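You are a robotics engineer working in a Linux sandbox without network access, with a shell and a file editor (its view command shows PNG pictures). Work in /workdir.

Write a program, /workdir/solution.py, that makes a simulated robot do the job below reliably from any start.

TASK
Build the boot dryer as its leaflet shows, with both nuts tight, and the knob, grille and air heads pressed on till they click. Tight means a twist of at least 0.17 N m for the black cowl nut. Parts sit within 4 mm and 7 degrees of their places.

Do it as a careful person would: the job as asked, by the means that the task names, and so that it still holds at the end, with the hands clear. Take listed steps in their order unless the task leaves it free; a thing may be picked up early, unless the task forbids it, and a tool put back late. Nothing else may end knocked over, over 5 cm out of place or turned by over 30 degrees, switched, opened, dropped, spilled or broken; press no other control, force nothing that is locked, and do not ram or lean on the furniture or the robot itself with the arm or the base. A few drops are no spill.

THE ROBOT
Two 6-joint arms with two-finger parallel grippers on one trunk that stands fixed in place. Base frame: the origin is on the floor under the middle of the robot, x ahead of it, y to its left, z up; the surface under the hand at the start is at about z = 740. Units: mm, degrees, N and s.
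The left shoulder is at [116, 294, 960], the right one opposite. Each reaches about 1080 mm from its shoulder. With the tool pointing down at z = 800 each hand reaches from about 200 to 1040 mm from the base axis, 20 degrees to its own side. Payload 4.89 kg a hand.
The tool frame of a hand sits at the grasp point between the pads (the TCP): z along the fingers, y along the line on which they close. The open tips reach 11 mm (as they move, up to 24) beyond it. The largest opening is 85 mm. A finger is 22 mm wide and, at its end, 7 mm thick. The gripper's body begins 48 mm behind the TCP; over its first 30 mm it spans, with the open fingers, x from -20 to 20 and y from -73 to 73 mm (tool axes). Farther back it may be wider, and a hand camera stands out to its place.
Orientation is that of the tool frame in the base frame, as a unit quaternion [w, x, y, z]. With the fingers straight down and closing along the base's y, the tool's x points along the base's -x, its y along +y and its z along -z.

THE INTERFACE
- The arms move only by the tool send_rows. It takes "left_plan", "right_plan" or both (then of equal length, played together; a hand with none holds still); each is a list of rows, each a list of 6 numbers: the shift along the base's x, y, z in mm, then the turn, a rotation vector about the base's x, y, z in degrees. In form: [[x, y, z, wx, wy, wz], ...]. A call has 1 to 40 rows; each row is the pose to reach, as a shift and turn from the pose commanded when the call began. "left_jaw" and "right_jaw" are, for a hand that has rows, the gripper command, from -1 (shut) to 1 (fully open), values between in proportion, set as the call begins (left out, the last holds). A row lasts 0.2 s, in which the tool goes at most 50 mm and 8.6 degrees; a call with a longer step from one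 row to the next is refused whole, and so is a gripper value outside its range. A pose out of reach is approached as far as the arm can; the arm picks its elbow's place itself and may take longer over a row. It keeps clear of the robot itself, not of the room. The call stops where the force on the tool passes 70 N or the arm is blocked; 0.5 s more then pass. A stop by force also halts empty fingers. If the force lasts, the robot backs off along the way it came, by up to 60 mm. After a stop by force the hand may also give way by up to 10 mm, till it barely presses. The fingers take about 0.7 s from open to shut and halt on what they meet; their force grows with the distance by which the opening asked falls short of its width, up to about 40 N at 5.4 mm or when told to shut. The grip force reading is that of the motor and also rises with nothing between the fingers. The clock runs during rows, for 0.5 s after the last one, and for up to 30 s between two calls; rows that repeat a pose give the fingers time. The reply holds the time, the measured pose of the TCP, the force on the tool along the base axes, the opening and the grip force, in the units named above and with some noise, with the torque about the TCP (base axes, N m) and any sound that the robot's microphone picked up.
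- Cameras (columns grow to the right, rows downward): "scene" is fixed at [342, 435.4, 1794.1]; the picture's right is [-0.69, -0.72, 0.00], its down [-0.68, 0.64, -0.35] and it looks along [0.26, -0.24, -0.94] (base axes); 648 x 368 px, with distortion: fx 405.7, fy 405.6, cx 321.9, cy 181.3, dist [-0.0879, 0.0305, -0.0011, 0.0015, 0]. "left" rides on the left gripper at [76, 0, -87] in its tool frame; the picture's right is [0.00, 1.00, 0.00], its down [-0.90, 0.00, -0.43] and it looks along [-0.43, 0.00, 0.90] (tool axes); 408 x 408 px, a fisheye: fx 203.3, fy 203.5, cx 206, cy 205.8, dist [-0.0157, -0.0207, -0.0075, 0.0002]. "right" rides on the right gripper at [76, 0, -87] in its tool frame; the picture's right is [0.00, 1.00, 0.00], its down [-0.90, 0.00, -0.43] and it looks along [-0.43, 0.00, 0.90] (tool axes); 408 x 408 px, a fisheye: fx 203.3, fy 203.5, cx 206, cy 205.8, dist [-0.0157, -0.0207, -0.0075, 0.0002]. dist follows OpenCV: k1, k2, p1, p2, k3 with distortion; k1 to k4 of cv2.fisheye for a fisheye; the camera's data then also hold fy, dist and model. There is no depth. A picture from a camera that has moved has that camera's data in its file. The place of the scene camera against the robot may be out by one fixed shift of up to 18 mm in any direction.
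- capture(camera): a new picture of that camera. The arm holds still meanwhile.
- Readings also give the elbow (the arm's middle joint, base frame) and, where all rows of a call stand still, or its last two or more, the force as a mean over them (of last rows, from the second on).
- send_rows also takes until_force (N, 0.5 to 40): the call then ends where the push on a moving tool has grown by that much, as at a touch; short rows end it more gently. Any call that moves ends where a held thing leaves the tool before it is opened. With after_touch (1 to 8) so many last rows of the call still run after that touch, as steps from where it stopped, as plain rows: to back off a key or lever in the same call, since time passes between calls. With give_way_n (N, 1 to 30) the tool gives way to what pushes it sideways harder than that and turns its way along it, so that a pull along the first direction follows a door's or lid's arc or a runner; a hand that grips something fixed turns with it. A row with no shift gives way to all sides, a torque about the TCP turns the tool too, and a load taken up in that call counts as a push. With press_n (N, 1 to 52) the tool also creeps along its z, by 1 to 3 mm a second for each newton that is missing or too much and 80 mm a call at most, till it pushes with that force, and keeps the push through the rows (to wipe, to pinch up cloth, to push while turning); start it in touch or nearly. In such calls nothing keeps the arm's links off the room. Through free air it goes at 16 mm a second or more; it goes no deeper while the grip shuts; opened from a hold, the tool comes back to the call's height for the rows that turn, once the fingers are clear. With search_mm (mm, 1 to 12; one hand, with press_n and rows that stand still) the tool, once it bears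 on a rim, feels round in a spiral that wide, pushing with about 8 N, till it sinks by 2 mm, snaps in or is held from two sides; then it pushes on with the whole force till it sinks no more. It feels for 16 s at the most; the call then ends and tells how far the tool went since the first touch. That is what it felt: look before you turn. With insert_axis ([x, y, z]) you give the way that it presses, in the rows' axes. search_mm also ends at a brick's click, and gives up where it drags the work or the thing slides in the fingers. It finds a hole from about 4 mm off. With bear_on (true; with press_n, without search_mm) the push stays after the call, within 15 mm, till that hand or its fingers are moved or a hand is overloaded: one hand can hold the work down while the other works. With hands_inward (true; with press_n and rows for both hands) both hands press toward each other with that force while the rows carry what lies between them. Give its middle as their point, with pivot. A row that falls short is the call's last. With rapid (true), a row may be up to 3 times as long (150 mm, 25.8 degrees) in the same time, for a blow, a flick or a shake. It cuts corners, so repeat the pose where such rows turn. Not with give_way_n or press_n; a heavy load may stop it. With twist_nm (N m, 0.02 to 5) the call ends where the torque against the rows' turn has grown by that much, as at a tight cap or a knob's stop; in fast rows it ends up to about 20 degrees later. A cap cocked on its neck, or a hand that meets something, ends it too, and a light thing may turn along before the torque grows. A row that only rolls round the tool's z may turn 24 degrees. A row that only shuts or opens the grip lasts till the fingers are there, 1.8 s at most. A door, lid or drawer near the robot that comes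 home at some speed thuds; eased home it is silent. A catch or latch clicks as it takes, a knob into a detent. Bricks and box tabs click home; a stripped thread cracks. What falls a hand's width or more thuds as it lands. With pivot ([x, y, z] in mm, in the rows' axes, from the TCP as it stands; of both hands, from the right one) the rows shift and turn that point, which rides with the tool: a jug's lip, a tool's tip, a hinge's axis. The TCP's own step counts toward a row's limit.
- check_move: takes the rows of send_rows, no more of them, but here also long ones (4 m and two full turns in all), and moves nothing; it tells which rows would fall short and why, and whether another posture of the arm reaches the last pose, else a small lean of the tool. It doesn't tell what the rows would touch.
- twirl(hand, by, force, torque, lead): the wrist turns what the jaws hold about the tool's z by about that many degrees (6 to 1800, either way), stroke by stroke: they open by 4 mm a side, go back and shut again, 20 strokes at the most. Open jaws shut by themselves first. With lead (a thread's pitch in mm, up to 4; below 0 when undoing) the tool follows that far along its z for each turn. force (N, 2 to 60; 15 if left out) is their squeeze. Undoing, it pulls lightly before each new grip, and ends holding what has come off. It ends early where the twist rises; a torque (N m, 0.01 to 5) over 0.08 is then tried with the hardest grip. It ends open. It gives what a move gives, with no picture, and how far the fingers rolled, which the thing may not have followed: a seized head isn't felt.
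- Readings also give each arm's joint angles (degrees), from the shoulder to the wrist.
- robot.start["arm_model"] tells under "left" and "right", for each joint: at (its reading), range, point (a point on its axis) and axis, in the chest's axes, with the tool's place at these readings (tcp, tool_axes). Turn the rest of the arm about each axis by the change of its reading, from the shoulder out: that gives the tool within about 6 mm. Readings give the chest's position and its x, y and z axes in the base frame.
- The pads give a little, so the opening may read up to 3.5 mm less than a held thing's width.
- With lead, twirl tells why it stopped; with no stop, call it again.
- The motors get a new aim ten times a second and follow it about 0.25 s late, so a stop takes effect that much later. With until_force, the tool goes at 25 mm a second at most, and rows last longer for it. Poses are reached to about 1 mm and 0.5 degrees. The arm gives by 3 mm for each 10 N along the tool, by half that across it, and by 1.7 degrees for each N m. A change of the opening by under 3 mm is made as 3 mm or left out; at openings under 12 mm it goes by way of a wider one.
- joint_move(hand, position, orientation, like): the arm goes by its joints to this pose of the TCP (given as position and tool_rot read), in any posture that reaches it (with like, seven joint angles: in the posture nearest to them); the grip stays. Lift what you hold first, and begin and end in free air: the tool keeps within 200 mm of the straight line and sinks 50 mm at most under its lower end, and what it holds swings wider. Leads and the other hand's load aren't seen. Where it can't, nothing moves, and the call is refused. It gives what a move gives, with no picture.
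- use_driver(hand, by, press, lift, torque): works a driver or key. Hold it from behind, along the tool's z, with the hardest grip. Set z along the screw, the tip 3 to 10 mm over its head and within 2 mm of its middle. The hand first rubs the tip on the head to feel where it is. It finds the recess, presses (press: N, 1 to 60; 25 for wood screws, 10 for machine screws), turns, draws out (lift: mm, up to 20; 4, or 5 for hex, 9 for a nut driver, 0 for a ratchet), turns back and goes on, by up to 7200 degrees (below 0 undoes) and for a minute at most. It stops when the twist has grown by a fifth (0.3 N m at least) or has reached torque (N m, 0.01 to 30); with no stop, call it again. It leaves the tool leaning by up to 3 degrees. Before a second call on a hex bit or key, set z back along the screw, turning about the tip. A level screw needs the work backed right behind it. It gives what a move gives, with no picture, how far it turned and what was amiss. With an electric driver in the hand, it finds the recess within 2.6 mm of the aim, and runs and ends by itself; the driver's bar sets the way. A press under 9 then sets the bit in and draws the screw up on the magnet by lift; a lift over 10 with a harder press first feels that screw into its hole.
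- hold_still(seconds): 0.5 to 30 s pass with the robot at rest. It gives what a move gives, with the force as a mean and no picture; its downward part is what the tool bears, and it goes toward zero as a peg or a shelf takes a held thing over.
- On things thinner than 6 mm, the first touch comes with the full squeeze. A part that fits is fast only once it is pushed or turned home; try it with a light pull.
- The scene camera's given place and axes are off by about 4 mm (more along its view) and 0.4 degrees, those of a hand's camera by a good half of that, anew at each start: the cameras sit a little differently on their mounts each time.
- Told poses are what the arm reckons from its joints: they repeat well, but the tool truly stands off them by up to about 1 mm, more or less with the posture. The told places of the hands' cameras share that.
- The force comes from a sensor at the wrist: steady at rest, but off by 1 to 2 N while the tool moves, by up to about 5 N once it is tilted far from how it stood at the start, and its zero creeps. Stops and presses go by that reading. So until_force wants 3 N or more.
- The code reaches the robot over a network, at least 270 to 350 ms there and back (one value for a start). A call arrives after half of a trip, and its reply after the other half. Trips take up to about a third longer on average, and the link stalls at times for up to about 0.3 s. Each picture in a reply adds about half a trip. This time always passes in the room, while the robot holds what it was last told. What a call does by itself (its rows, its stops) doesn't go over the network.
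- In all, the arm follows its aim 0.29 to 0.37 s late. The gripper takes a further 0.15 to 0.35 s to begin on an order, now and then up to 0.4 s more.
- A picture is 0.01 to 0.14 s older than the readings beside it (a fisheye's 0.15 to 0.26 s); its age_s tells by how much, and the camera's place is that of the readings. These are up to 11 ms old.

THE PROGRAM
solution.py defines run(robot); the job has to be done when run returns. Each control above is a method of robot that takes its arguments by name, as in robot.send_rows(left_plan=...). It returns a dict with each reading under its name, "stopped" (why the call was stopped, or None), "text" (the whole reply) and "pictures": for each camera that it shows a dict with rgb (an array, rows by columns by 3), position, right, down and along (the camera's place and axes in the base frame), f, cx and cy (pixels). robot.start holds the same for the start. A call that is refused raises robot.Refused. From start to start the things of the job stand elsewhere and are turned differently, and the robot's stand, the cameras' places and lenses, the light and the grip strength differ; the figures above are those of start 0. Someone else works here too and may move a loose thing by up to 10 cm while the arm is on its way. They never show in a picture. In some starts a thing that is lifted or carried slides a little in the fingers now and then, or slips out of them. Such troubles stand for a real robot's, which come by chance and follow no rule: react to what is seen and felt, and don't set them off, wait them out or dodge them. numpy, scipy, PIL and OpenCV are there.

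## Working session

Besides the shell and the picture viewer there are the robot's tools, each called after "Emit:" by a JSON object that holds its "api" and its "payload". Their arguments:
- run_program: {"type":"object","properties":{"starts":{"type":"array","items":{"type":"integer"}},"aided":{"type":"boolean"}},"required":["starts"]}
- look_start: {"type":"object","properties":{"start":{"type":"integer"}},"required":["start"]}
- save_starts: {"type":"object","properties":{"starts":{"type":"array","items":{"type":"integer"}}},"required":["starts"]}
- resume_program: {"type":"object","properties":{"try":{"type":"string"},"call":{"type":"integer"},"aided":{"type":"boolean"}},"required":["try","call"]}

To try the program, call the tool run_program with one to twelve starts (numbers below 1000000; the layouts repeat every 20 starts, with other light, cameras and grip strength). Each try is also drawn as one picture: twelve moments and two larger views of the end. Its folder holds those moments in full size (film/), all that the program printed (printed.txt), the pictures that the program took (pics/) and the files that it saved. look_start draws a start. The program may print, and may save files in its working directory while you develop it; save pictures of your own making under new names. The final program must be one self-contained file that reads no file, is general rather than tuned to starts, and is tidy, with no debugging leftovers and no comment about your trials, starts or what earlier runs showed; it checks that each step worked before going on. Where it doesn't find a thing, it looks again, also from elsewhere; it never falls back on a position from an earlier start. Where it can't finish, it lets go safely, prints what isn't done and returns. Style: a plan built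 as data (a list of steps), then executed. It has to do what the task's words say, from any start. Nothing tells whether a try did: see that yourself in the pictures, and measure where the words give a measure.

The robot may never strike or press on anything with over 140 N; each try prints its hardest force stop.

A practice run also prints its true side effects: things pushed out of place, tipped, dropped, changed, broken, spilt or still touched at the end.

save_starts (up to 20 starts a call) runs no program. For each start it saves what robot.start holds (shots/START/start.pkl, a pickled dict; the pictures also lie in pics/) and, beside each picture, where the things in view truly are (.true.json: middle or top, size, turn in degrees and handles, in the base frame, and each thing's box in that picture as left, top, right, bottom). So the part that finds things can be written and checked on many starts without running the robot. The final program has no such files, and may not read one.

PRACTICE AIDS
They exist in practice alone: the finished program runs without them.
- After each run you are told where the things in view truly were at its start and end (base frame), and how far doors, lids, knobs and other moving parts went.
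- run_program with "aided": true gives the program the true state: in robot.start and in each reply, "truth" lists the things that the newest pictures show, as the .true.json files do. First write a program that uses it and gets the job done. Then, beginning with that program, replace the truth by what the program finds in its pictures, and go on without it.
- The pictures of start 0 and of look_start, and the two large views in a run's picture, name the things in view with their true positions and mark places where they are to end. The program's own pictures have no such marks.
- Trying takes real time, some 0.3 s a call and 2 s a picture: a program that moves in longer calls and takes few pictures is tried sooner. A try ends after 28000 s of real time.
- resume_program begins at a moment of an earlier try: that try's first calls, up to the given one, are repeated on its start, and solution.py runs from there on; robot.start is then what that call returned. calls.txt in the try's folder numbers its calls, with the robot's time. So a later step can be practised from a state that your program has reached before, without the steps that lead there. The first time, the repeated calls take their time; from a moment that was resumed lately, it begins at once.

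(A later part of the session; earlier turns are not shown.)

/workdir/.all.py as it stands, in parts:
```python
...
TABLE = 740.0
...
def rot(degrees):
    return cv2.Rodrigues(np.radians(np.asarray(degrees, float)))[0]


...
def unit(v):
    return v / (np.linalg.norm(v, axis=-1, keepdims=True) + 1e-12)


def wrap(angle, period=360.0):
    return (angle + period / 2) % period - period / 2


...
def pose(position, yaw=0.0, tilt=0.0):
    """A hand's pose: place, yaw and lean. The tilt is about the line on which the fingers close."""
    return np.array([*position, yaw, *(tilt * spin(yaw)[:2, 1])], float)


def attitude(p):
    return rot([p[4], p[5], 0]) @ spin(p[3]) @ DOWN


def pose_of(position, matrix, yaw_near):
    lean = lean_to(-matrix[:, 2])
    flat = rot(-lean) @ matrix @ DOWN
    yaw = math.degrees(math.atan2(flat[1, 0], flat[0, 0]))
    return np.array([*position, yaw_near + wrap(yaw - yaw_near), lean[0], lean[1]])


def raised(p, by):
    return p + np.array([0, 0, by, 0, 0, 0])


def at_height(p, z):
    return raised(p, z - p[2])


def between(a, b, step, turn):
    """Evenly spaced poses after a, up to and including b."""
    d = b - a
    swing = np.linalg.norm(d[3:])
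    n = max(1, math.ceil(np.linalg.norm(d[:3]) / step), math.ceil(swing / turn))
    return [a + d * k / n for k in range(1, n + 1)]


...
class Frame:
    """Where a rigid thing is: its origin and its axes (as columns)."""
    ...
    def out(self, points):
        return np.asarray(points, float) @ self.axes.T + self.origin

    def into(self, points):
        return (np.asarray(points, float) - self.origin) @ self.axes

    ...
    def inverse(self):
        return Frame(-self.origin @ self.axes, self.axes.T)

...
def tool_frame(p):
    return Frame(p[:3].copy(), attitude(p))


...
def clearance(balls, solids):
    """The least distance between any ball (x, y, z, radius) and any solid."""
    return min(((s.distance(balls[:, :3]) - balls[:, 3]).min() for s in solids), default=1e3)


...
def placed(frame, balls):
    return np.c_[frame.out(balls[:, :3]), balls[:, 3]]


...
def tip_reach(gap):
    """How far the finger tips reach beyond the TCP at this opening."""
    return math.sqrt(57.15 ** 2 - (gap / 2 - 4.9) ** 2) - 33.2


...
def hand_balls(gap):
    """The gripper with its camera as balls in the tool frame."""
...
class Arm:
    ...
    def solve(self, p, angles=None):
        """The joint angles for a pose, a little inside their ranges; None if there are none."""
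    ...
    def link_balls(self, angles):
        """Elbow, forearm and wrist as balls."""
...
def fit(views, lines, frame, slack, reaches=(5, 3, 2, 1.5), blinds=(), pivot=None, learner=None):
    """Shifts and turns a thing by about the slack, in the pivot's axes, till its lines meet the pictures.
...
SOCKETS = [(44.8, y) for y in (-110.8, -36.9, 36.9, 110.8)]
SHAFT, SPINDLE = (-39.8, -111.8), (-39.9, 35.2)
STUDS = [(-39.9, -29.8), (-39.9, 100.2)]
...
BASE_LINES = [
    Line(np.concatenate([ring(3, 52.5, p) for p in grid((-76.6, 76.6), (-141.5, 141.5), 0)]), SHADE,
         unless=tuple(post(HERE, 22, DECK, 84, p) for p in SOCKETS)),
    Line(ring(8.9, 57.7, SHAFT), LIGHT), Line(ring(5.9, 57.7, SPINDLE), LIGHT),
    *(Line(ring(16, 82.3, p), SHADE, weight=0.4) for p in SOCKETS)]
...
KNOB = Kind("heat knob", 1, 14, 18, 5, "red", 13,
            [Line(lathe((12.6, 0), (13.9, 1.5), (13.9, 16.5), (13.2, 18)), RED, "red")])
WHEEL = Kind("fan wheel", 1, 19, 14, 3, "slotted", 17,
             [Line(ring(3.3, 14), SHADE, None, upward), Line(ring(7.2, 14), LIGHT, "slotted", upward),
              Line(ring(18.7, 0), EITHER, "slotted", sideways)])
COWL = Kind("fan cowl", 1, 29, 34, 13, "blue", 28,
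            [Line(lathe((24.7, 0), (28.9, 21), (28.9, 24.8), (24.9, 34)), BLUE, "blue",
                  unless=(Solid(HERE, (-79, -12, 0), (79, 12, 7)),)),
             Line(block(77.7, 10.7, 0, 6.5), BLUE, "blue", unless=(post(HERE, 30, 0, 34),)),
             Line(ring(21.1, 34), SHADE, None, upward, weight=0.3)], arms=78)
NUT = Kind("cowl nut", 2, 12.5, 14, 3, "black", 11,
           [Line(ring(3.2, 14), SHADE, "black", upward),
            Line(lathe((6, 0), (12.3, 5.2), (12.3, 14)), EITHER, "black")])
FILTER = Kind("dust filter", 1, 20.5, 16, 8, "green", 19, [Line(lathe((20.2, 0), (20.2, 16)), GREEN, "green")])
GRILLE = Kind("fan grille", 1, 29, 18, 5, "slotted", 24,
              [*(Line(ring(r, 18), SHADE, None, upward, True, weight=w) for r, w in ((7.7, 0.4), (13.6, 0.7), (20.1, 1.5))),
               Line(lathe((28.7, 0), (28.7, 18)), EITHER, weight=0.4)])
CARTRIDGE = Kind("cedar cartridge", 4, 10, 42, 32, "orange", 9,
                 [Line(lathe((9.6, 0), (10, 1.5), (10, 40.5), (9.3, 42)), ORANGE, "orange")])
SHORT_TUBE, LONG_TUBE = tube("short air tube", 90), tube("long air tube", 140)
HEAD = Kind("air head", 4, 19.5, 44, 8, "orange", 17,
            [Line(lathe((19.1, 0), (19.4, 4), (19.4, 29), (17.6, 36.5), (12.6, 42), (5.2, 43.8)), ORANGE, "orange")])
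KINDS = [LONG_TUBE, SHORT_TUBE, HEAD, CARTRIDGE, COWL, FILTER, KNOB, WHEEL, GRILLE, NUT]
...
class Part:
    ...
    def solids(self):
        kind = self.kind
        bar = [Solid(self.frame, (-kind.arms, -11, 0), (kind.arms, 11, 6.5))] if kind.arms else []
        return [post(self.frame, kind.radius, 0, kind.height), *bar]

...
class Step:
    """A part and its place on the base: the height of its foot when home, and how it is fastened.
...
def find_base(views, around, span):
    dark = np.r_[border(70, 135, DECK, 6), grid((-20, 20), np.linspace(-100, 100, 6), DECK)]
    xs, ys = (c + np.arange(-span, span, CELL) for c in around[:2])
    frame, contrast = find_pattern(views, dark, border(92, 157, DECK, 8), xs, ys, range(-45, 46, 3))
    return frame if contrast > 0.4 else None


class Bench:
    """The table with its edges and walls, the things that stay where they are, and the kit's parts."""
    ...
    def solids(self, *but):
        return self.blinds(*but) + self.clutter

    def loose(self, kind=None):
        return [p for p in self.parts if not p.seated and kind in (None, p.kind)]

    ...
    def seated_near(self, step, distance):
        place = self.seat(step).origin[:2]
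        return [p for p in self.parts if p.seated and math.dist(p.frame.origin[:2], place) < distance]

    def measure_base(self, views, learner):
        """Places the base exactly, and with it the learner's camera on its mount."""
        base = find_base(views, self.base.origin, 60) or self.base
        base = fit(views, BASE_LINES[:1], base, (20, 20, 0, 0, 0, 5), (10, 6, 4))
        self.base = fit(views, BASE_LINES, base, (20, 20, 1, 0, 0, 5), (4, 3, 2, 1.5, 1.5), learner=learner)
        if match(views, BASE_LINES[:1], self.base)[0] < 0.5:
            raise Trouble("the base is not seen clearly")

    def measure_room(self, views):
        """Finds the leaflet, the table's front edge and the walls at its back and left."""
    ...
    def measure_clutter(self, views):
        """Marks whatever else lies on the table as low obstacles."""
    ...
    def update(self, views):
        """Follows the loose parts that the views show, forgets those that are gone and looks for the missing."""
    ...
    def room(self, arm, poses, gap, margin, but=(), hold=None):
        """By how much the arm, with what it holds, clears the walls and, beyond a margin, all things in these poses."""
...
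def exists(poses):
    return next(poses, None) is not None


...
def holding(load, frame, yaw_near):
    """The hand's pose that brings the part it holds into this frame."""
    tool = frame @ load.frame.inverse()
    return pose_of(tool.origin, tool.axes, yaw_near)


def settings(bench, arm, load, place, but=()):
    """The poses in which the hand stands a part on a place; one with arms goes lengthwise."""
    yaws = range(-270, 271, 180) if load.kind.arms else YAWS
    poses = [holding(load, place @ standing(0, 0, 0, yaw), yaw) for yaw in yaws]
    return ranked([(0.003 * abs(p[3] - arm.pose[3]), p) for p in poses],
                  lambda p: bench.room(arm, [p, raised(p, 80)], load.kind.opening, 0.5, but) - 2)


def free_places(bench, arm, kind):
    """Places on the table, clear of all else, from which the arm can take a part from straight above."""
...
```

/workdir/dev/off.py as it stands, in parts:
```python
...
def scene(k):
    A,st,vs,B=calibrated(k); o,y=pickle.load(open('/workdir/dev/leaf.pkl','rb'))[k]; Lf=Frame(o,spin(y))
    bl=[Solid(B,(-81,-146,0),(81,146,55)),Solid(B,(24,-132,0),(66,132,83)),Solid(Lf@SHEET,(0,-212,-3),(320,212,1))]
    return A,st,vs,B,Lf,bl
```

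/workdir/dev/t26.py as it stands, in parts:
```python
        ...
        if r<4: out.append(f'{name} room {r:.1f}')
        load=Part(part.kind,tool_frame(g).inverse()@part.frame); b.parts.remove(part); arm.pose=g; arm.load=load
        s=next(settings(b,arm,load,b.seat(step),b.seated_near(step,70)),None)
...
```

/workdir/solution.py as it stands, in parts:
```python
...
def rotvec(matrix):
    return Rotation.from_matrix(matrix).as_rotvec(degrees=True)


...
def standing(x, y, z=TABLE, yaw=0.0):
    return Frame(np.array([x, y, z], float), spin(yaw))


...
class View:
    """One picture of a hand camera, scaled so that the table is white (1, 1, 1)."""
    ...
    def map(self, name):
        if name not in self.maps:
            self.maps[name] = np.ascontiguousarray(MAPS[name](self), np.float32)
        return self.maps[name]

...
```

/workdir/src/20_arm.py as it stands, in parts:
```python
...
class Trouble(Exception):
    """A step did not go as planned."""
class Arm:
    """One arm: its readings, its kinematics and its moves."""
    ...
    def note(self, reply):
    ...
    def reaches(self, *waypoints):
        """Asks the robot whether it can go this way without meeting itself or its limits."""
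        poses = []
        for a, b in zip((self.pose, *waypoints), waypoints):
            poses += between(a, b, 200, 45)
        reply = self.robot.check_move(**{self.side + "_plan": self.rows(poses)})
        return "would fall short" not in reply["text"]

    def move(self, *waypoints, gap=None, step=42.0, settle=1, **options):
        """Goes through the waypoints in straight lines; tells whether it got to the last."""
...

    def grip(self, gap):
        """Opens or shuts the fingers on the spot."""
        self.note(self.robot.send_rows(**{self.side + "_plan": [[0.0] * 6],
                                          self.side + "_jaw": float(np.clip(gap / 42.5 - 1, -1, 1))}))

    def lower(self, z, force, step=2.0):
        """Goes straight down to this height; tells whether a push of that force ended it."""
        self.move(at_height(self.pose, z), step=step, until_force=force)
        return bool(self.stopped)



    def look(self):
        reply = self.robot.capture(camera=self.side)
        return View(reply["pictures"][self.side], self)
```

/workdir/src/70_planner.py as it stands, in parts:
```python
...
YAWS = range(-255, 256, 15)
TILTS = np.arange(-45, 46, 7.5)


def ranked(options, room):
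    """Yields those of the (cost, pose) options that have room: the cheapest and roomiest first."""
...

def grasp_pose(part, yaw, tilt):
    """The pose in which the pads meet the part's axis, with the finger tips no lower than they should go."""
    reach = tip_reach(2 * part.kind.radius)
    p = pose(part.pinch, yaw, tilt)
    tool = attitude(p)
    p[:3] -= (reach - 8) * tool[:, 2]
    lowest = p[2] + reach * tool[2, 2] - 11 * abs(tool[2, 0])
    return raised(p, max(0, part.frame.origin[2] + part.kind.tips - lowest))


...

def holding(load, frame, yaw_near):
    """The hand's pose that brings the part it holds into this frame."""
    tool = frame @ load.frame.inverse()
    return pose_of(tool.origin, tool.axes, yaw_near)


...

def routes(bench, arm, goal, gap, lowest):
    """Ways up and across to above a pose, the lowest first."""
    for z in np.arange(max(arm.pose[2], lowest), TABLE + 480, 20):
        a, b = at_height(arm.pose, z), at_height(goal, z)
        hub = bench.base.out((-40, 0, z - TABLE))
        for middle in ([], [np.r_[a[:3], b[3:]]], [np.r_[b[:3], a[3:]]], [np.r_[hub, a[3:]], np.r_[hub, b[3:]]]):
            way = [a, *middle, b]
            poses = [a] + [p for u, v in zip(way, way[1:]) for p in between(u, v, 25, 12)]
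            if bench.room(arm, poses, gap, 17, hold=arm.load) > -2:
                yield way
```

View /workdir/pics/m.png

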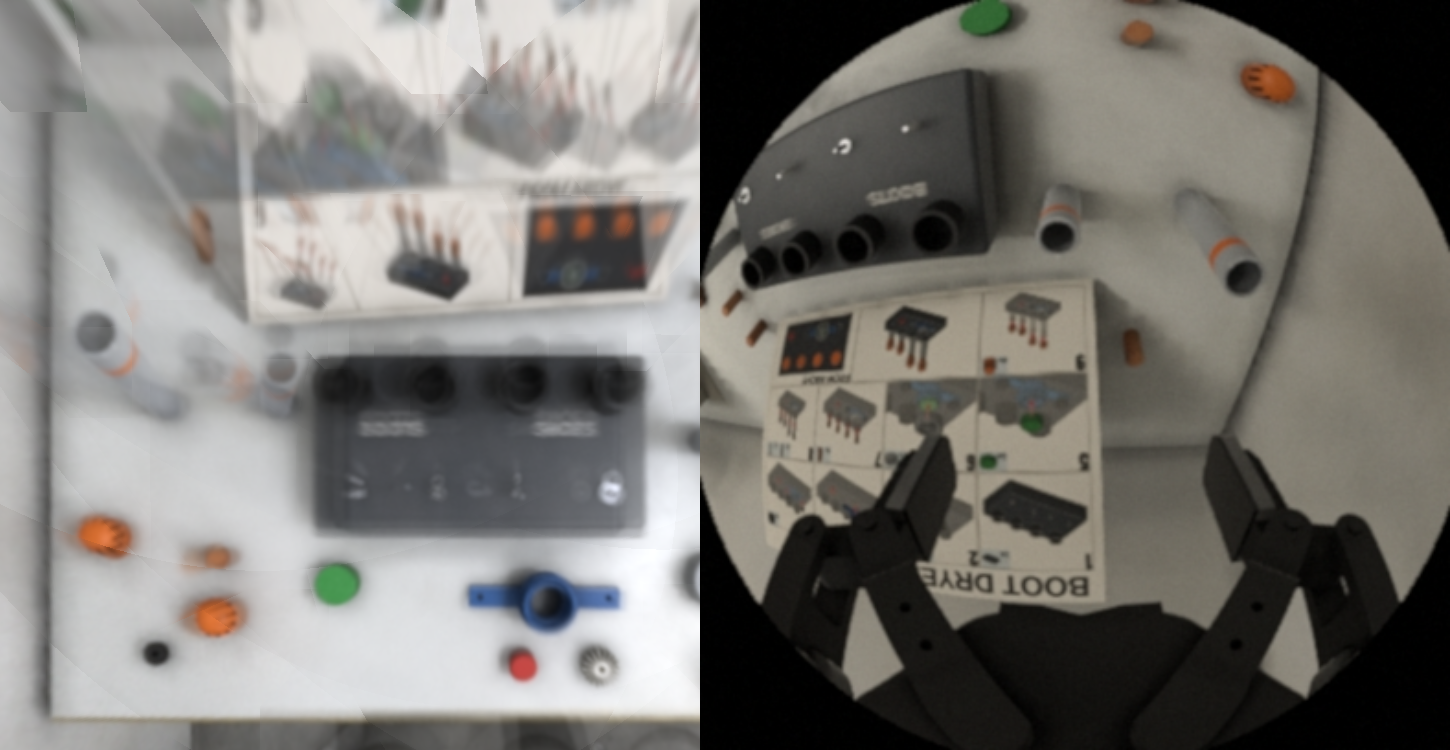

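```bash
cd /workdir/dev && cat > t28.py <<'EOF'
from off import *
A,st,vs,B,Lf,bl=scene(1); vs=vs[2:]
b=Bench(B); b.measure_room(vs); b.update(vs); b.measure_clutter(vs); arm=A['left']
part=max(b.loose(CARTRIDGE),key=lambda p:p.frame.origin[0])
R=[]
for yaw in range(-180,180,15):
  for t in np.arange(-60,61,7.5):
   for roll in (-20,-15,-10,-5,0,5,10,15,20):
    M=attitude(pose([0,0,0],yaw,t))@rot([roll,0,0]); p=pose_of(part.pinch-15*M[:,2],M,yaw); a=arm.solve(p)
    if a is None: continue
    H=placed(tool_frame(p),hand_balls(32)); L=arm.link_balls(a)+(0,0,0,6)
    c=[clearance(H,b.leaflet),clearance(L,b.leaflet),clearance(np.r_[H,L],b.walls),clearance(np.r_[H,L],[s for s in b.solids(part) if s is not b.leaflet[0]])]
    R.append((round(min(c),1),yaw,float(t),roll,np.round(c).tolist()))
for m in (5,10,15,20):
  for r in sorted([r for r in R if abs(r[3])==m],key=lambda r:-r[0])[:5]: print(r)
print(arm.limits)
EOF
OMP_NUM_THREADS=1 python t28.py
```

```text
(np.float64(-7.3), -90, 0.0, -5, [-5.0, 45.0, -7.0, 74.0])
(np.float64(-7.4), 90, 0.0, 5, [-2.0, 45.0, -7.0, 74.0])
(np.float64(-9.9), -105, 7.5, -5, [-10.0, 45.0, 15.0, 70.0])
(np.float64(-9.9), 75, -7.5, 5, [-10.0, 45.0, 15.0, 70.0])
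(np.float64(-10.0), 75, 0.0, -5, [-10.0, 13.0, -4.0, 85.0])
(np.float64(-2.5), -105, 7.5, -10, [-3.0, 60.0, 10.0, 63.0])
(np.float64(-2.5), 75, -7.5, 10, [-3.0, 60.0, 10.0, 63.0])
(np.float64(-6.9), -90, 0.0, -10, [3.0, 60.0, -7.0, 67.0])
(np.float64(-7.0), 90, 0.0, 10, [3.0, 60.0, -7.0, 67.0])
(np.float64(-7.3), 105, 0.0, 10, [-7.0, 56.0, 3.0, 78.0])
(np.float64(0.6), -105, 7.5, -15, [1.0, 75.0, 5.0, 57.0])
(np.float64(0.6), 75, -7.5, 15, [1.0, 75.0, 5.0, 57.0])
(np.float64(-0.2), -75, 0.0, -15, [-0.0, 69.0, 8.0, 70.0])
(np.float64(-0.2), 105, 0.0, 15, [-0.0, 69.0, 8.0, 70.0])
(np.float64(-2.0), -90, 7.5, -15, [-2.0, 68.0, 21.0, 66.0])
(np.float64(5.3), -75, 0.0, -20, [5.0, 81.0, 13.0, 62.0])
(np.float64(5.3), 105, 0.0, 20, [5.0, 81.0, 13.0, 62.0])
(np.float64(3.9), -90, 7.5, -20, [4.0, 82.0, 20.0, 58.0])
(np.float64(3.9), 90, -7.5, 20, [4.0, 82.0, 20.0, 58.0])
(np.float64(1.2), -60, -7.5, -20, [1.0, 86.0, 7.0, 43.0])
[[-170.  -95.    2.  -66. -170. -175.]
 [ 170.  112.  164.  273.  170.  175.]]
```

```bash
cd /workdir && python - <<'EOF'
p='src/70_planner.py'; s=open(p).read()
a=s.index("def grasp_pose"); b=s.index("def holding")
s=s[:a]+'''def grasp_pose(part, yaw, tilt, roll):
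    """The pose in which the pads meet the part's axis, with the finger tips no lower than they should go."""
    kind, tool = part.kind, attitude(pose((0, 0, 0), yaw, tilt)) @ rot([roll, 0, 0])
    reach = tip_reach(2 * kind.radius)
    p = pose_of(part.pinch - (reach - 8) * tool[:, 2], tool, yaw)
    lowest = p[2] - np.abs(tool[2]) @ (11, kind.opening / 2 + 7, reach)
    return raised(p, max(0, part.frame.origin[2] + min(kind.tips, 8 if roll else kind.tips) - lowest))


def grasps(bench, arm, part, lean):
    """The poses in which to take a part, such that the hand leans no more than this when it is upright."""
    options = []
    for yaw in part.frame.yaw * bool(part.kind.arms) + np.array(YAWS):
        askew = abs(wrap(yaw - part.frame.yaw, 180)) * bool(part.kind.arms)
        for tilt in TILTS[np.abs(TILTS) <= lean]:
            for roll in ROLLS if lean >= STEEP and abs(tilt) < 20 else (0,):
                cost = 0.25 * abs(tilt) + 1.5 * abs(roll) + 0.05 * askew + 0.003 * abs(yaw - arm.pose[3])
                options.append((cost, grasp_pose(part, yaw, tilt, roll)))
    return ranked(options, lambda p: bench.room(arm, [p, raised(p, 90)], part.kind.opening, 0.5, (part,)) - 2)


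def clamped(part, tool):
    """A part in the frame of the tool that grips it: midway between the pads and square to them."""
    frame, pinch = tool.inverse() @ part.frame, tool.into(part.pinch)
    turn = rot(np.degrees(np.cross(frame.axes[:, 2], unit(frame.axes[:, 2] * (1, 0, 1)))))
    return Part(part.kind, Frame(pinch * (1, 0, 1), turn) @ Frame(frame.origin - pinch, frame.axes))


'''+s[b:]
s=s.replace("TILTS = np.arange(-45, 46, 7.5)\n","TILTS = np.arange(-45, 46, 7.5)\nROLLS = (0, -10, 10, -20, 20)\nSTEEP = 45\n")
a=s.index("def routes")
s=s[:a]+'''def ascent(arm, p, z, hub):
    """The way from a pose up to a height; where the arm cannot go straight up, it draws in toward the hub."""
    top = at_height(p, z)
    if arm.solve(top) is not None:
        return [top]
    way = []
    for tries in (between(top, p, 15, 1), between(top, np.r_[hub, p[3:]], 30, 1)):
        way += islice((q for q in tries if arm.solve(q) is not None), 1)
    return way or [top]


def routes(bench, arm, goal, gap, lowest):
    """Ways up and across to above a pose, the lowest first."""
    for z in np.arange(max(arm.pose[2], lowest), TABLE + 480, 20):
        hub = bench.base.out((-40, 0, z - TABLE))
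        up, down = ascent(arm, arm.pose, z, hub), ascent(arm, goal, z, hub)[::-1]
        a, b = up[-1], down[0]
        for middle in ([], [np.r_[a[:3], b[3:]]], [np.r_[b[:3], a[3:]]], [np.r_[hub, a[3:]], np.r_[hub, b[3:]]]):
            way = up + middle + down
            poses = way[:1] + [p for u, v in zip(way, way[1:]) for p in between(u, v, 25, 12)]
            if bench.room(arm, poses, gap, 17, hold=arm.load) > -2:
                yield way


'''
open(p,'w').write(s)
EOF
cd dev; sed -i 's/load=Part(part.kind,tool_frame(g).inverse()@part.frame)/load=clamped(part,tool_frame(g))/' t26.py; export OMP_NUM_THREADS=1; (python t26.py 1 2 5  >a.txt 2>&1 & python t26.py 13 17 > b.txt 2>&1; wait); cat a.txt b.txt | cut -c1-300
```

```text
1 12 s SHIFT nut[-204.0, 326.0] t15; cartridge t7; SHIFT cartridge[207.0, 276.0] t20; tube t15; head t30
2 3 s tube t22
5 3 s SHIFT nut[-4.0, 298.0] t7; tube t7; head t7
13 4 s knob t7; SHIFT nut[16.0, 397.0] t30; cartridge t7
17 6 s SHIFT nut[-95.0, 326.0] t15; cartridge t7; cartridge t7; tube t22; head t7; head t22
```

```bash
cd /workdir && cat > src/80_builder.py <<'EOF'
# ------------------------------------------------------------------ doing the job

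PARKED = pose((380, -600, 1080))
HOVER = 50.0
OVER_BASE = [(0, -60, 210, -90, 0), (10, 0, 200, 0, 0), (0, 60, 210, 90, 0)]
OVER_TABLE = [(-70, 220, 270, 0, 0), (80, 220, 270, 0, -20), (80, 0, 270, 0, -20), (80, -180, 270, 0, -20),
              (-70, -200, 270, 0, 0), (-70, 0, 270, 0, 0)]


def station(base, x, y, z, yaw, tilt):
    """A pose to look from, given from the middle of the base's foot."""
    return pose(base.origin + (x, y, z), yaw, tilt)


def aimed(arm, place):
    """The pose near the present one in which the hand stands its part on a place."""
    yaw = (place.inverse() @ tool_frame(arm.pose) @ arm.load.frame).yaw
    if arm.load.kind.arms:
        yaw -= wrap(yaw - 90, 180)
    return holding(arm.load, place @ standing(0, 0, 0, yaw), arm.pose[3])


class Builder:
    """Carries out steps with the left arm. The right one only fetches what the left one cannot reach."""

    def __init__(self, robot):
        self.robot = robot
        self.arm, self.helper = Arm(robot, "left"), Arm(robot, "right")
        self.bench = None
        self.lost = 0

    # -- looking

    def survey(self):
        arm = self.arm
        views = [View(self.robot.start["pictures"][a.side], a) for a in (arm, self.helper)]
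        self.helper.move(PARKED)
        base = find_base(views, (600, 150), 400)
        if base is None:
            raise Trouble("the base is not in sight")
        views = []
        for p in (station(base, *s) for s in OVER_TABLE + OVER_BASE):
            if arm.solve(p) is not None and arm.reaches(p) and arm.move(p, settle=2):
                views.append(arm.look())
        bench = Bench(base)
        bench.measure_base(views, arm)
        bench.measure_room(views)
        bench.update(views)
        bench.measure_clutter(views)
        self.bench = bench

    def search(self):
        """Looks over the table from one place after another, till no part is missing."""
        arm, bench, views = self.arm, self.bench, []
        stations = [station(bench.base, *s) for s in OVER_TABLE + OVER_BASE]
        for p in sorted(stations, key=lambda p: math.dist(p[:2], arm.pose[:2])):
            self.travel(arm, [p], 85)
            views.append(arm.look())
            if bench.update(views):
                break
        self.lost = sum(map(bench.missing, KINDS))

    def refresh(self, arm, view):
        """Follows the loose parts in a view; tells whether the hand could stay where it is."""
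        self.bench.update([view])
        missing = sum(map(self.bench.missing, KINDS))
        self.lost = min(self.lost, missing)
        if missing > self.lost and arm is self.arm:
            self.search()
            return False
        return True

    def measure_load(self, arm, view):
        """Finds how the part lies between the fingers."""
        kind = arm.load.kind
        part = Part(kind, view.tool @ arm.load.frame)
        frame = fit([view], kind.lines, part.frame, (1, 0.3, 2, 0.3, 2, 3 * bool(kind.arms)), (6, 4, 2, 1.5),
                    pivot=Frame(part.pinch, view.tool.axes))
        if match([view], kind.lines, frame)[0] < 0.4:
            raise Trouble(f"the {kind.name} is not seen in the hand")
        arm.load.frame = view.tool.inverse() @ frame

    def locate(self, step, view):
        """The place of a step's part, as this very view shows it."""
        bench, load = self.bench, self.arm.load
        held = Part(load.kind, view.tool @ load.frame).solids() if load else []
        blinds = held + [s for p in bench.parts for s in p.solids()]
        base = fit([view], BASE_LINES, bench.base, (1, 1, 0, 0, 0, 0.3), (3, 2, 1.5), blinds)
        if match([view], BASE_LINES[:1], base, blinds)[0] < 0.4:
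            raise Trouble("the base is not where it was")
        seat = bench.seat(step, base)
        for tube in bench.seated_near(step, 20):
            if tube.kind in (SHORT_TUBE, LONG_TUBE) and step.kind is HEAD:
                rise = step.height - bench.base.into(tube.frame.origin)[2]
                frame = fit([view], tube.kind.lines, seat @ standing(0, 0, -rise), (0.2, 0.2, 0, 1, 1, 0),
                            blinds=held + bench.blinds(*bench.seated_near(step, 20)))
                return frame @ standing(0, 0, rise)
        return seat

    # -- moving and handling

    def travel(self, arm, goals, gap=None, above=0.0):
        """Goes over the first of the goals that there is a way to, at least so far above it; returns that goal."""
        bench = self.bench
        lowest = 0 if arm.load else max([TABLE] + [p.middle[2] + p.kind.height / 2 + 50 for p in bench.loose()])
        for goal in islice(goals, 6):
            for way in islice(routes(bench, arm, goal, max(gap or 0, arm.gap), max(lowest, goal[2] + above)), 2):
                if arm.reaches(*way, goal):
                    if gap and way[0][2] > arm.pose[2] + 5:
                        arm.go(way.pop(0))
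                    arm.go(*way, gap=gap, settle=2)
                    return goal
        raise Trouble("there is no free way")

    def pick(self, arm, part, lean):
        """Takes a part up; tells whether it did, or found things changed on the way to it."""
        bench, kind = self.bench, part.kind
        grasp = self.travel(arm, grasps(bench, arm, part, lean), kind.opening, 110)
        for last in (False, True):
            before = part.frame.origin
            if not self.refresh(arm, arm.look()) or part not in bench.parts:
                return False
            grasp[:3] += part.frame.origin - before
            if math.dist(before, part.frame.origin) > 8 or bench.room(arm, [grasp], kind.opening, 0, (part,)) < 0:
                return False
            if not last:
                arm.go(at_height(grasp, arm.pose[2] - 10), raised(grasp, 60), settle=2)
        arm.move(raised(grasp, 52), grasp, step=5, until_force=5)
        if arm.pose[2] > grasp[2] + 3:
            raise Trouble(f"the hand met something on its way down to the {kind.name}")
        arm.grip(0)
        if abs(arm.gap - 2 * kind.radius) > 3.5:
            raise Trouble(f"the fingers did not close on the {kind.name}")
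        arm.load = clamped(part, tool_frame(arm.pose))
        bench.parts.remove(part)
        bench.held = [arm.load]
        return True

    def hover(self, arm, goals, above):
        """Carries the part to above the first goal that can be reached, and looks at it there."""
        goal = self.travel(arm, goals, above=above)
        if arm.pose[2] > goal[2] + above + 5:
            arm.go(raised(goal, above), settle=2)
        view = arm.look()
        self.measure_load(arm, view)
        return view

    def release(self, arm, frame, seated=False):
        """Opens the hand, and notes the part in this frame."""
        part = Part(arm.load.kind, frame, seated)
        arm.grip(part.kind.opening)
        arm.load, self.bench.held = None, []
        self.bench.parts.append(part)
        return part

    def put_down(self, arm):
        """Stands the held part on a free place of the table."""
        bench, load = self.bench, arm.load
        places = free_places(bench, self.arm, load.kind)
        self.hover(arm, (p for place in places for p in islice(settings(bench, arm, load, place), 1)), 30)
        place = standing(*(tool_frame(arm.pose) @ load.frame).origin[:2])
        goal = aimed(arm, place)
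        arm.go(raised(goal, 12))
        arm.lower(goal[2] - 5, 4)
        self.release(arm, standing(*place.origin, (tool_frame(arm.pose) @ load.frame).yaw))
        arm.go(raised(arm.pose, 70))

    def shift(self, parts):
        """Moves the first of these parts that either hand can take to a free place."""
        for part in parts:
            for arm in (self.arm, self.helper):
                if exists(grasps(self.bench, arm, part, STEEP)):
                    if self.pick(arm, part, STEEP):
                        self.put_down(arm)
                    return
        raise Trouble(f"the {parts[0].kind.name} is out of reach")

    def fetch(self, step):
        """Takes a part for a step, first shifting it or its neighbours if need be."""
        arm, bench = self.arm, self.bench
        for _ in range(8):
            if not bench.loose(step.kind):
                self.search()
            parts = bench.loose(step.kind)
            if not parts:
                raise Trouble(f"no {step.kind.name} is in sight")
            leans = {p: np.linalg.norm(g[4:]) for p in parts for g in islice(grasps(bench, arm, p, step.lean), 1)}
            if not leans:
                self.shift(parts + sorted(bench.loose(), key=lambda p: math.dist(p.middle, parts[0].middle))[1:4])
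            elif self.pick(arm, min(leans, key=leans.get), step.lean):
                return
        raise Trouble(f"the {step.kind.name} could not be taken")

    # -- assembling

    def insert(self, step):
        """Brings the held part on to its place, as far as a light push takes it; returns the pose of its seat."""
        arm, bench = self.arm, self.bench
        goals = settings(bench, arm, arm.load, bench.seat(step), bench.seated_near(step, 70))
        goal = aimed(arm, self.locate(step, self.hover(arm, goals, step.depth + HOVER)))
        arm.go(raised(goal, step.depth + 8))
        arm.move(raised(goal, step.depth + 4), raised(goal, step.short - 4), step=2.5, until_force=6)
        arm.check_load()
        if arm.pose[2] > goal[2] + step.short + 3:
            arm.move(arm.pose, press_n=8, search_mm=4, insert_axis=[0, 0, -1])
            arm.check_load()
        if arm.pose[2] > goal[2] + step.short + 3:
            raise Trouble(f"the {step.kind.name} did not go on")
        return goal

    def tighten(self, step):
        """Spins the nut between the open fingers down its stud, and tries the twist that it holds."""
        arm = self.arm
        for _ in range(6):
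            arm.note(self.robot.twirl(hand=arm.side, by=1800, lead=1.0, torque=0.25))
            if arm.stopped:
                break
        arm.grip(0)
        twist = arm.moment[2]
        arm.move(arm.pose - (0, 0, 0, 20, 0, 0), twist_nm=0.22)
        twist = arm.moment[2] - twist
        arm.grip(step.kind.opening)

    def inspect(self, step, part):
        """Looks whether the part sits on its place; tells how far it stands above it."""
        arm, bench, kind = self.arm, self.bench, step.kind
        arm.go(raised(arm.pose, kind.height - kind.tips + 40), settle=2)
        view = arm.look()
        seat = self.locate(step, view) @ standing(0, 0, 0, 90)
        blinds = bench.blinds(*bench.seated_near(step, 20))
        frame = fit([view], kind.lines, seat, (0.1, 0.1, 3, 0, 0, 0), blinds=blinds)
        if match([view], kind.lines, frame, blinds)[0] < 0.4:
            raise Trouble(f"the {kind.name} is not seen on its place")
        self.refresh(arm, view)
        return seat.into(frame.origin)[2]

    def install(self, step):
        arm = self.arm
        if not arm.load:
            self.fetch(step)
        arm.heard = ""
        goal = self.insert(step)
        if step.fasten == "click":
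            arm.lower(goal[2] - 8, 28, 1.5)
        part = self.release(arm, self.bench.seat(step) @ standing(0, 0, 0, 90), True)
        if step.fasten == "screw":
            self.tighten(step)
        self.inspect(step, part)

    def recover(self):
        arm = self.arm
        if arm.load and abs(arm.gap - 2 * arm.load.kind.radius) > 4:
            arm.load, self.bench.held = None, []
        if not arm.load and arm.gap < 70:
            arm.grip(arm.gap + 12)
        arm.move(raised(arm.pose, 60))
        if not arm.load:
            self.search()


EOF
cat > src/90_plan.py <<'EOF'
# ------------------------------------------------------------------ the plan

PLAN = [
    Step(KNOB, SHAFT, 57, depth=13, short=7, fasten="click"),
    Step(WHEEL, SPINDLE, 57, depth=20),
    Step(COWL, SPINDLE, 55, depth=22),
    *(Step(NUT, stud, 61, depth=16, short=6, fasten="screw") for stud in STUDS),
    Step(FILTER, SPINDLE, 78, depth=11, short=3),
    Step(GRILLE, SPINDLE, 81, depth=8, short=2, fasten="click"),
    *(Step(CARTRIDGE, socket, 55, depth=28) for socket in SOCKETS),
    *(Step(SHORT_TUBE, socket, 61, depth=36) for socket in SOCKETS[:2]),
    *(Step(LONG_TUBE, socket, 61, depth=36) for socket in SOCKETS[2:]),
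    *(Step(HEAD, socket, 137, depth=14, short=9, fasten="click") for socket in SOCKETS[:2]),
    *(Step(HEAD, socket, 187, depth=14, short=9, fasten="click") for socket in SOCKETS[2:]),
]


def run(robot):
    builder = Builder(robot)
    builder.survey()
    for step in PLAN:
        for _ in range(3):
            try:
                builder.install(step)
                break
            except Trouble as trouble:
                print("trouble:", trouble)
                builder.recover()
        else:
            return
    builder.travel(builder.arm, [builder.arm.home])
EOF
python - <<'EOF'
p='/workdir/src/20_arm.py'; s=open(p).read()
s=s.replace('''    def grip(self, gap):''','''    def go(self, *waypoints, **options):
        """A move through free air, which has to arrive."""
        arrived = self.move(*waypoints, **options)
        self.check_load()
        if not arrived:
            raise Trouble(f"the {self.side} arm did not get through: {self.stopped or 'it fell short'}")

    def check_load(self):
        if self.load and self.gap < 2 * self.load.kind.radius - 5:
            raise Trouble(f"the {self.load.kind.name} slipped out of the fingers")

    def grip(self, gap):''')
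open(p,'w').write(s)
EOF
cat > dev/layer.py <<'EOF'


# ================= DEV LAYER
import pickle, time as _time, traceback
_S = {'n': 0, 'truth': [], 't': 0, 'calls': 0}
np.set_printoptions(suppress=True, precision=1, linewidth=200)
def _p(*a): print('%6.0f #%d' % (_S['t'], _S['calls']), *a, flush=True)
class _Robot:
    def __init__(s, r): s.r = r; s.start = r.start; s.Refused = r.Refused
    def __getattr__(s, name):
        f = getattr(s.r, name)
        def g(**k):
            _S['calls'] += 1
            rep = f(**k); _S['t'] = rep.get('time', _S['t'])
            if rep.get('truth'): _S['truth'] = rep['truth']
            if name == 'capture': _S['rep'] = rep
            o = {a: b for a, b in k.items() if 'plan' not in a and 'jaw' not in a and a != 'camera'}
            if name not in ('capture', 'check_move') and (o or rep.get('stopped') or rep.get('heard')):
                sd = 'right' if 'right_plan' in k else 'left'
                _p('   ', name, o, 'z', rep[sd + '_position'][2], 'F', rep[sd + '_wrist_force'], 'Mz', rep[sd + '_moment'][2], 'gap', rep[sd + '_finger_gap'], '|', rep.get('stopped'), '|', rep.get('heard'),
                   {a: b for a, b in rep.items() if not a.startswith(('left', 'right', 'chest')) and a not in ('time', 'text', 'pictures', 'stopped', 'heard', 'truth')} or '')
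            if name == 'check_move' and 'would fall short' in rep['text']: _p('    check_move:', rep['text'][:200].replace('\n', ' '))
            return rep
        return g
_look = Arm.look
def _look2(a):
    v = _look(a); rep = _S['rep']; v.n = _S['n']; _S['n'] += 1
    if v.n == 0: _p('capture keys', list(rep))
    b = _S['builder'].bench
    pickle.dump({'side': a.side, 'pic': rep['pictures'][a.side], 'read': {k: x for k, x in a.reply.items() if k not in ('pictures', 'truth')}, 'truth': rep.get('truth'), 'mount': a.mount, 'call': _S['calls'],
                 'load': a.load and (a.load.kind.name, a.load.frame.origin, a.load.frame.axes),
                 'base': b and (b.base.origin, b.base.axes), 'parts': b and [(p.kind.name, p.frame.origin, p.frame.axes, p.seated) for p in b.parts]}, open('v%03d.pkl' % v.n, 'wb'))
    return v
Arm.look = _look2
def _true(part):
    T = [t for t in _S['truth'] if t['name'] == part.kind.name]
    if not T: return ''
    t = min(T, key=lambda t: math.dist(t['centre'], part.middle))
    return 'true-est %s tilt %s' % (np.array(t['centre']) - part.middle, t.get('tilt'))
def _wrap(cls, name, before=None, after=None):
    if not hasattr(cls, name): return
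    f = getattr(cls, name)
    def g(s, *a, **k):
        x = before(s, *a, **k) if before else None
        r = f(s, *a, **k)
        if after: after(s, x, r, *a, **k)
        return r
    setattr(cls, name, g)
_match = match
def match(*a, **k):
    _S['m'] = _match(*a, **k); return _S['m']
_m = lambda: 'm %.2f/%.2f' % _S['m']
_wrap(Builder, '__init__', lambda s, r: _S.update(builder=s))
_wrap(Builder, 'survey', None, lambda s, x, r, *a: _p('survey', s.bench.base.origin, round(s.bench.base.yaw, 1), 'mount', s.arm.mount.round(2), 'missing', [k.name for k in KINDS if s.bench.missing(k)]))
_wrap(Builder, 'install', lambda s, st: _p('STEP', PLAN.index(st), st.kind.name))
_wrap(Builder, 'search', lambda s, *a: _p('  search', [k.name for k in KINDS if s.bench.missing(k)]), lambda s, x, r, *a: _p('  searched', [k.name for k in KINDS if s.bench.missing(k)]))
_wrap(Builder, 'shift', lambda s, parts: _p('  shift', parts[0].kind.name))
_wrap(Builder, 'pick', None, lambda s, x, r, arm, part, lean: _p('  pick', r, part.kind.name, part.frame.origin, 'tilt %.0f' % part.frame.tilt, 'hand', arm.pose, 'gap', arm.gap, _true(part)))
def _ml(s, x, r, arm, view):
    d = x.inverse() @ arm.load.frame; part = Part(arm.load.kind, view.tool @ arm.load.frame)
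    _p('  load v%d' % view.n, 'pinch', arm.load.pinch - Part(part.kind, x).pinch, 'turn', rotvec(arm.load.frame.axes @ x.axes.T), _m(), _true(part))
_wrap(Builder, 'measure_load', lambda s, arm, view: arm.load.frame, _ml)
_wrap(Builder, 'locate', None, lambda s, x, r, step, view: _p('  locate v%d' % view.n, r.origin - s.bench.seat(step).origin, 'tilt %.1f' % r.tilt, _m()))
_wrap(Builder, 'insert', None, lambda s, x, r, step: _p('  inserted', s.arm.pose - r, 'yaw %.0f' % r[3]))
_wrap(Builder, 'inspect', None, lambda s, x, r, step, part: _p('  inspect', r, _true(part)))
def _u0(b, views): return {p: p.frame for p in b.parts}
def _u1(b, x, r, views):
    if not x: return
    for p in x:
        if p not in b.parts: _p('  GONE', 'v%d' % views[-1].n, p.kind.name, x[p].origin, _true(p))
        elif math.dist(p.frame.origin, x[p].origin) > 4: _p('  JUMP', 'v%d' % views[-1].n, p.kind.name, x[p].origin, p.frame.origin, _true(p))
    for p in b.parts:
        if p not in x: _p('  FOUND', 'v%d' % views[-1].n, p.kind.name, p.frame.origin, 'tilt %.0f' % p.frame.tilt, _true(p))
_wrap(Bench, 'update', _u0, _u1)
_run = run
def run(robot):
    try: _run(_Robot(robot))
    except Exception: traceback.print_exc(); print(traceback.format_exc())
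    _p('END cpu %.0f' % _time.process_time())
EOF
cat > mk.sh <<'EOF'
#!/bin/bash
# mk.sh [dev] : builds solution.py
cd /workdir; if [ -n "$1" ]; then cat src/*.py "$@" > solution.py; else cat src/*.py > solution.py; fi; python -c "import ast;ast.parse(open('solution.py').read())" && wc -l solution.py
EOF
chmod +x mk.sh; ./mk.sh dev/layer.py; python -m pyflakes solution.py 2>&1 | head
```

```text
1413 solution.py
python3.13: No module named pyflakes
```

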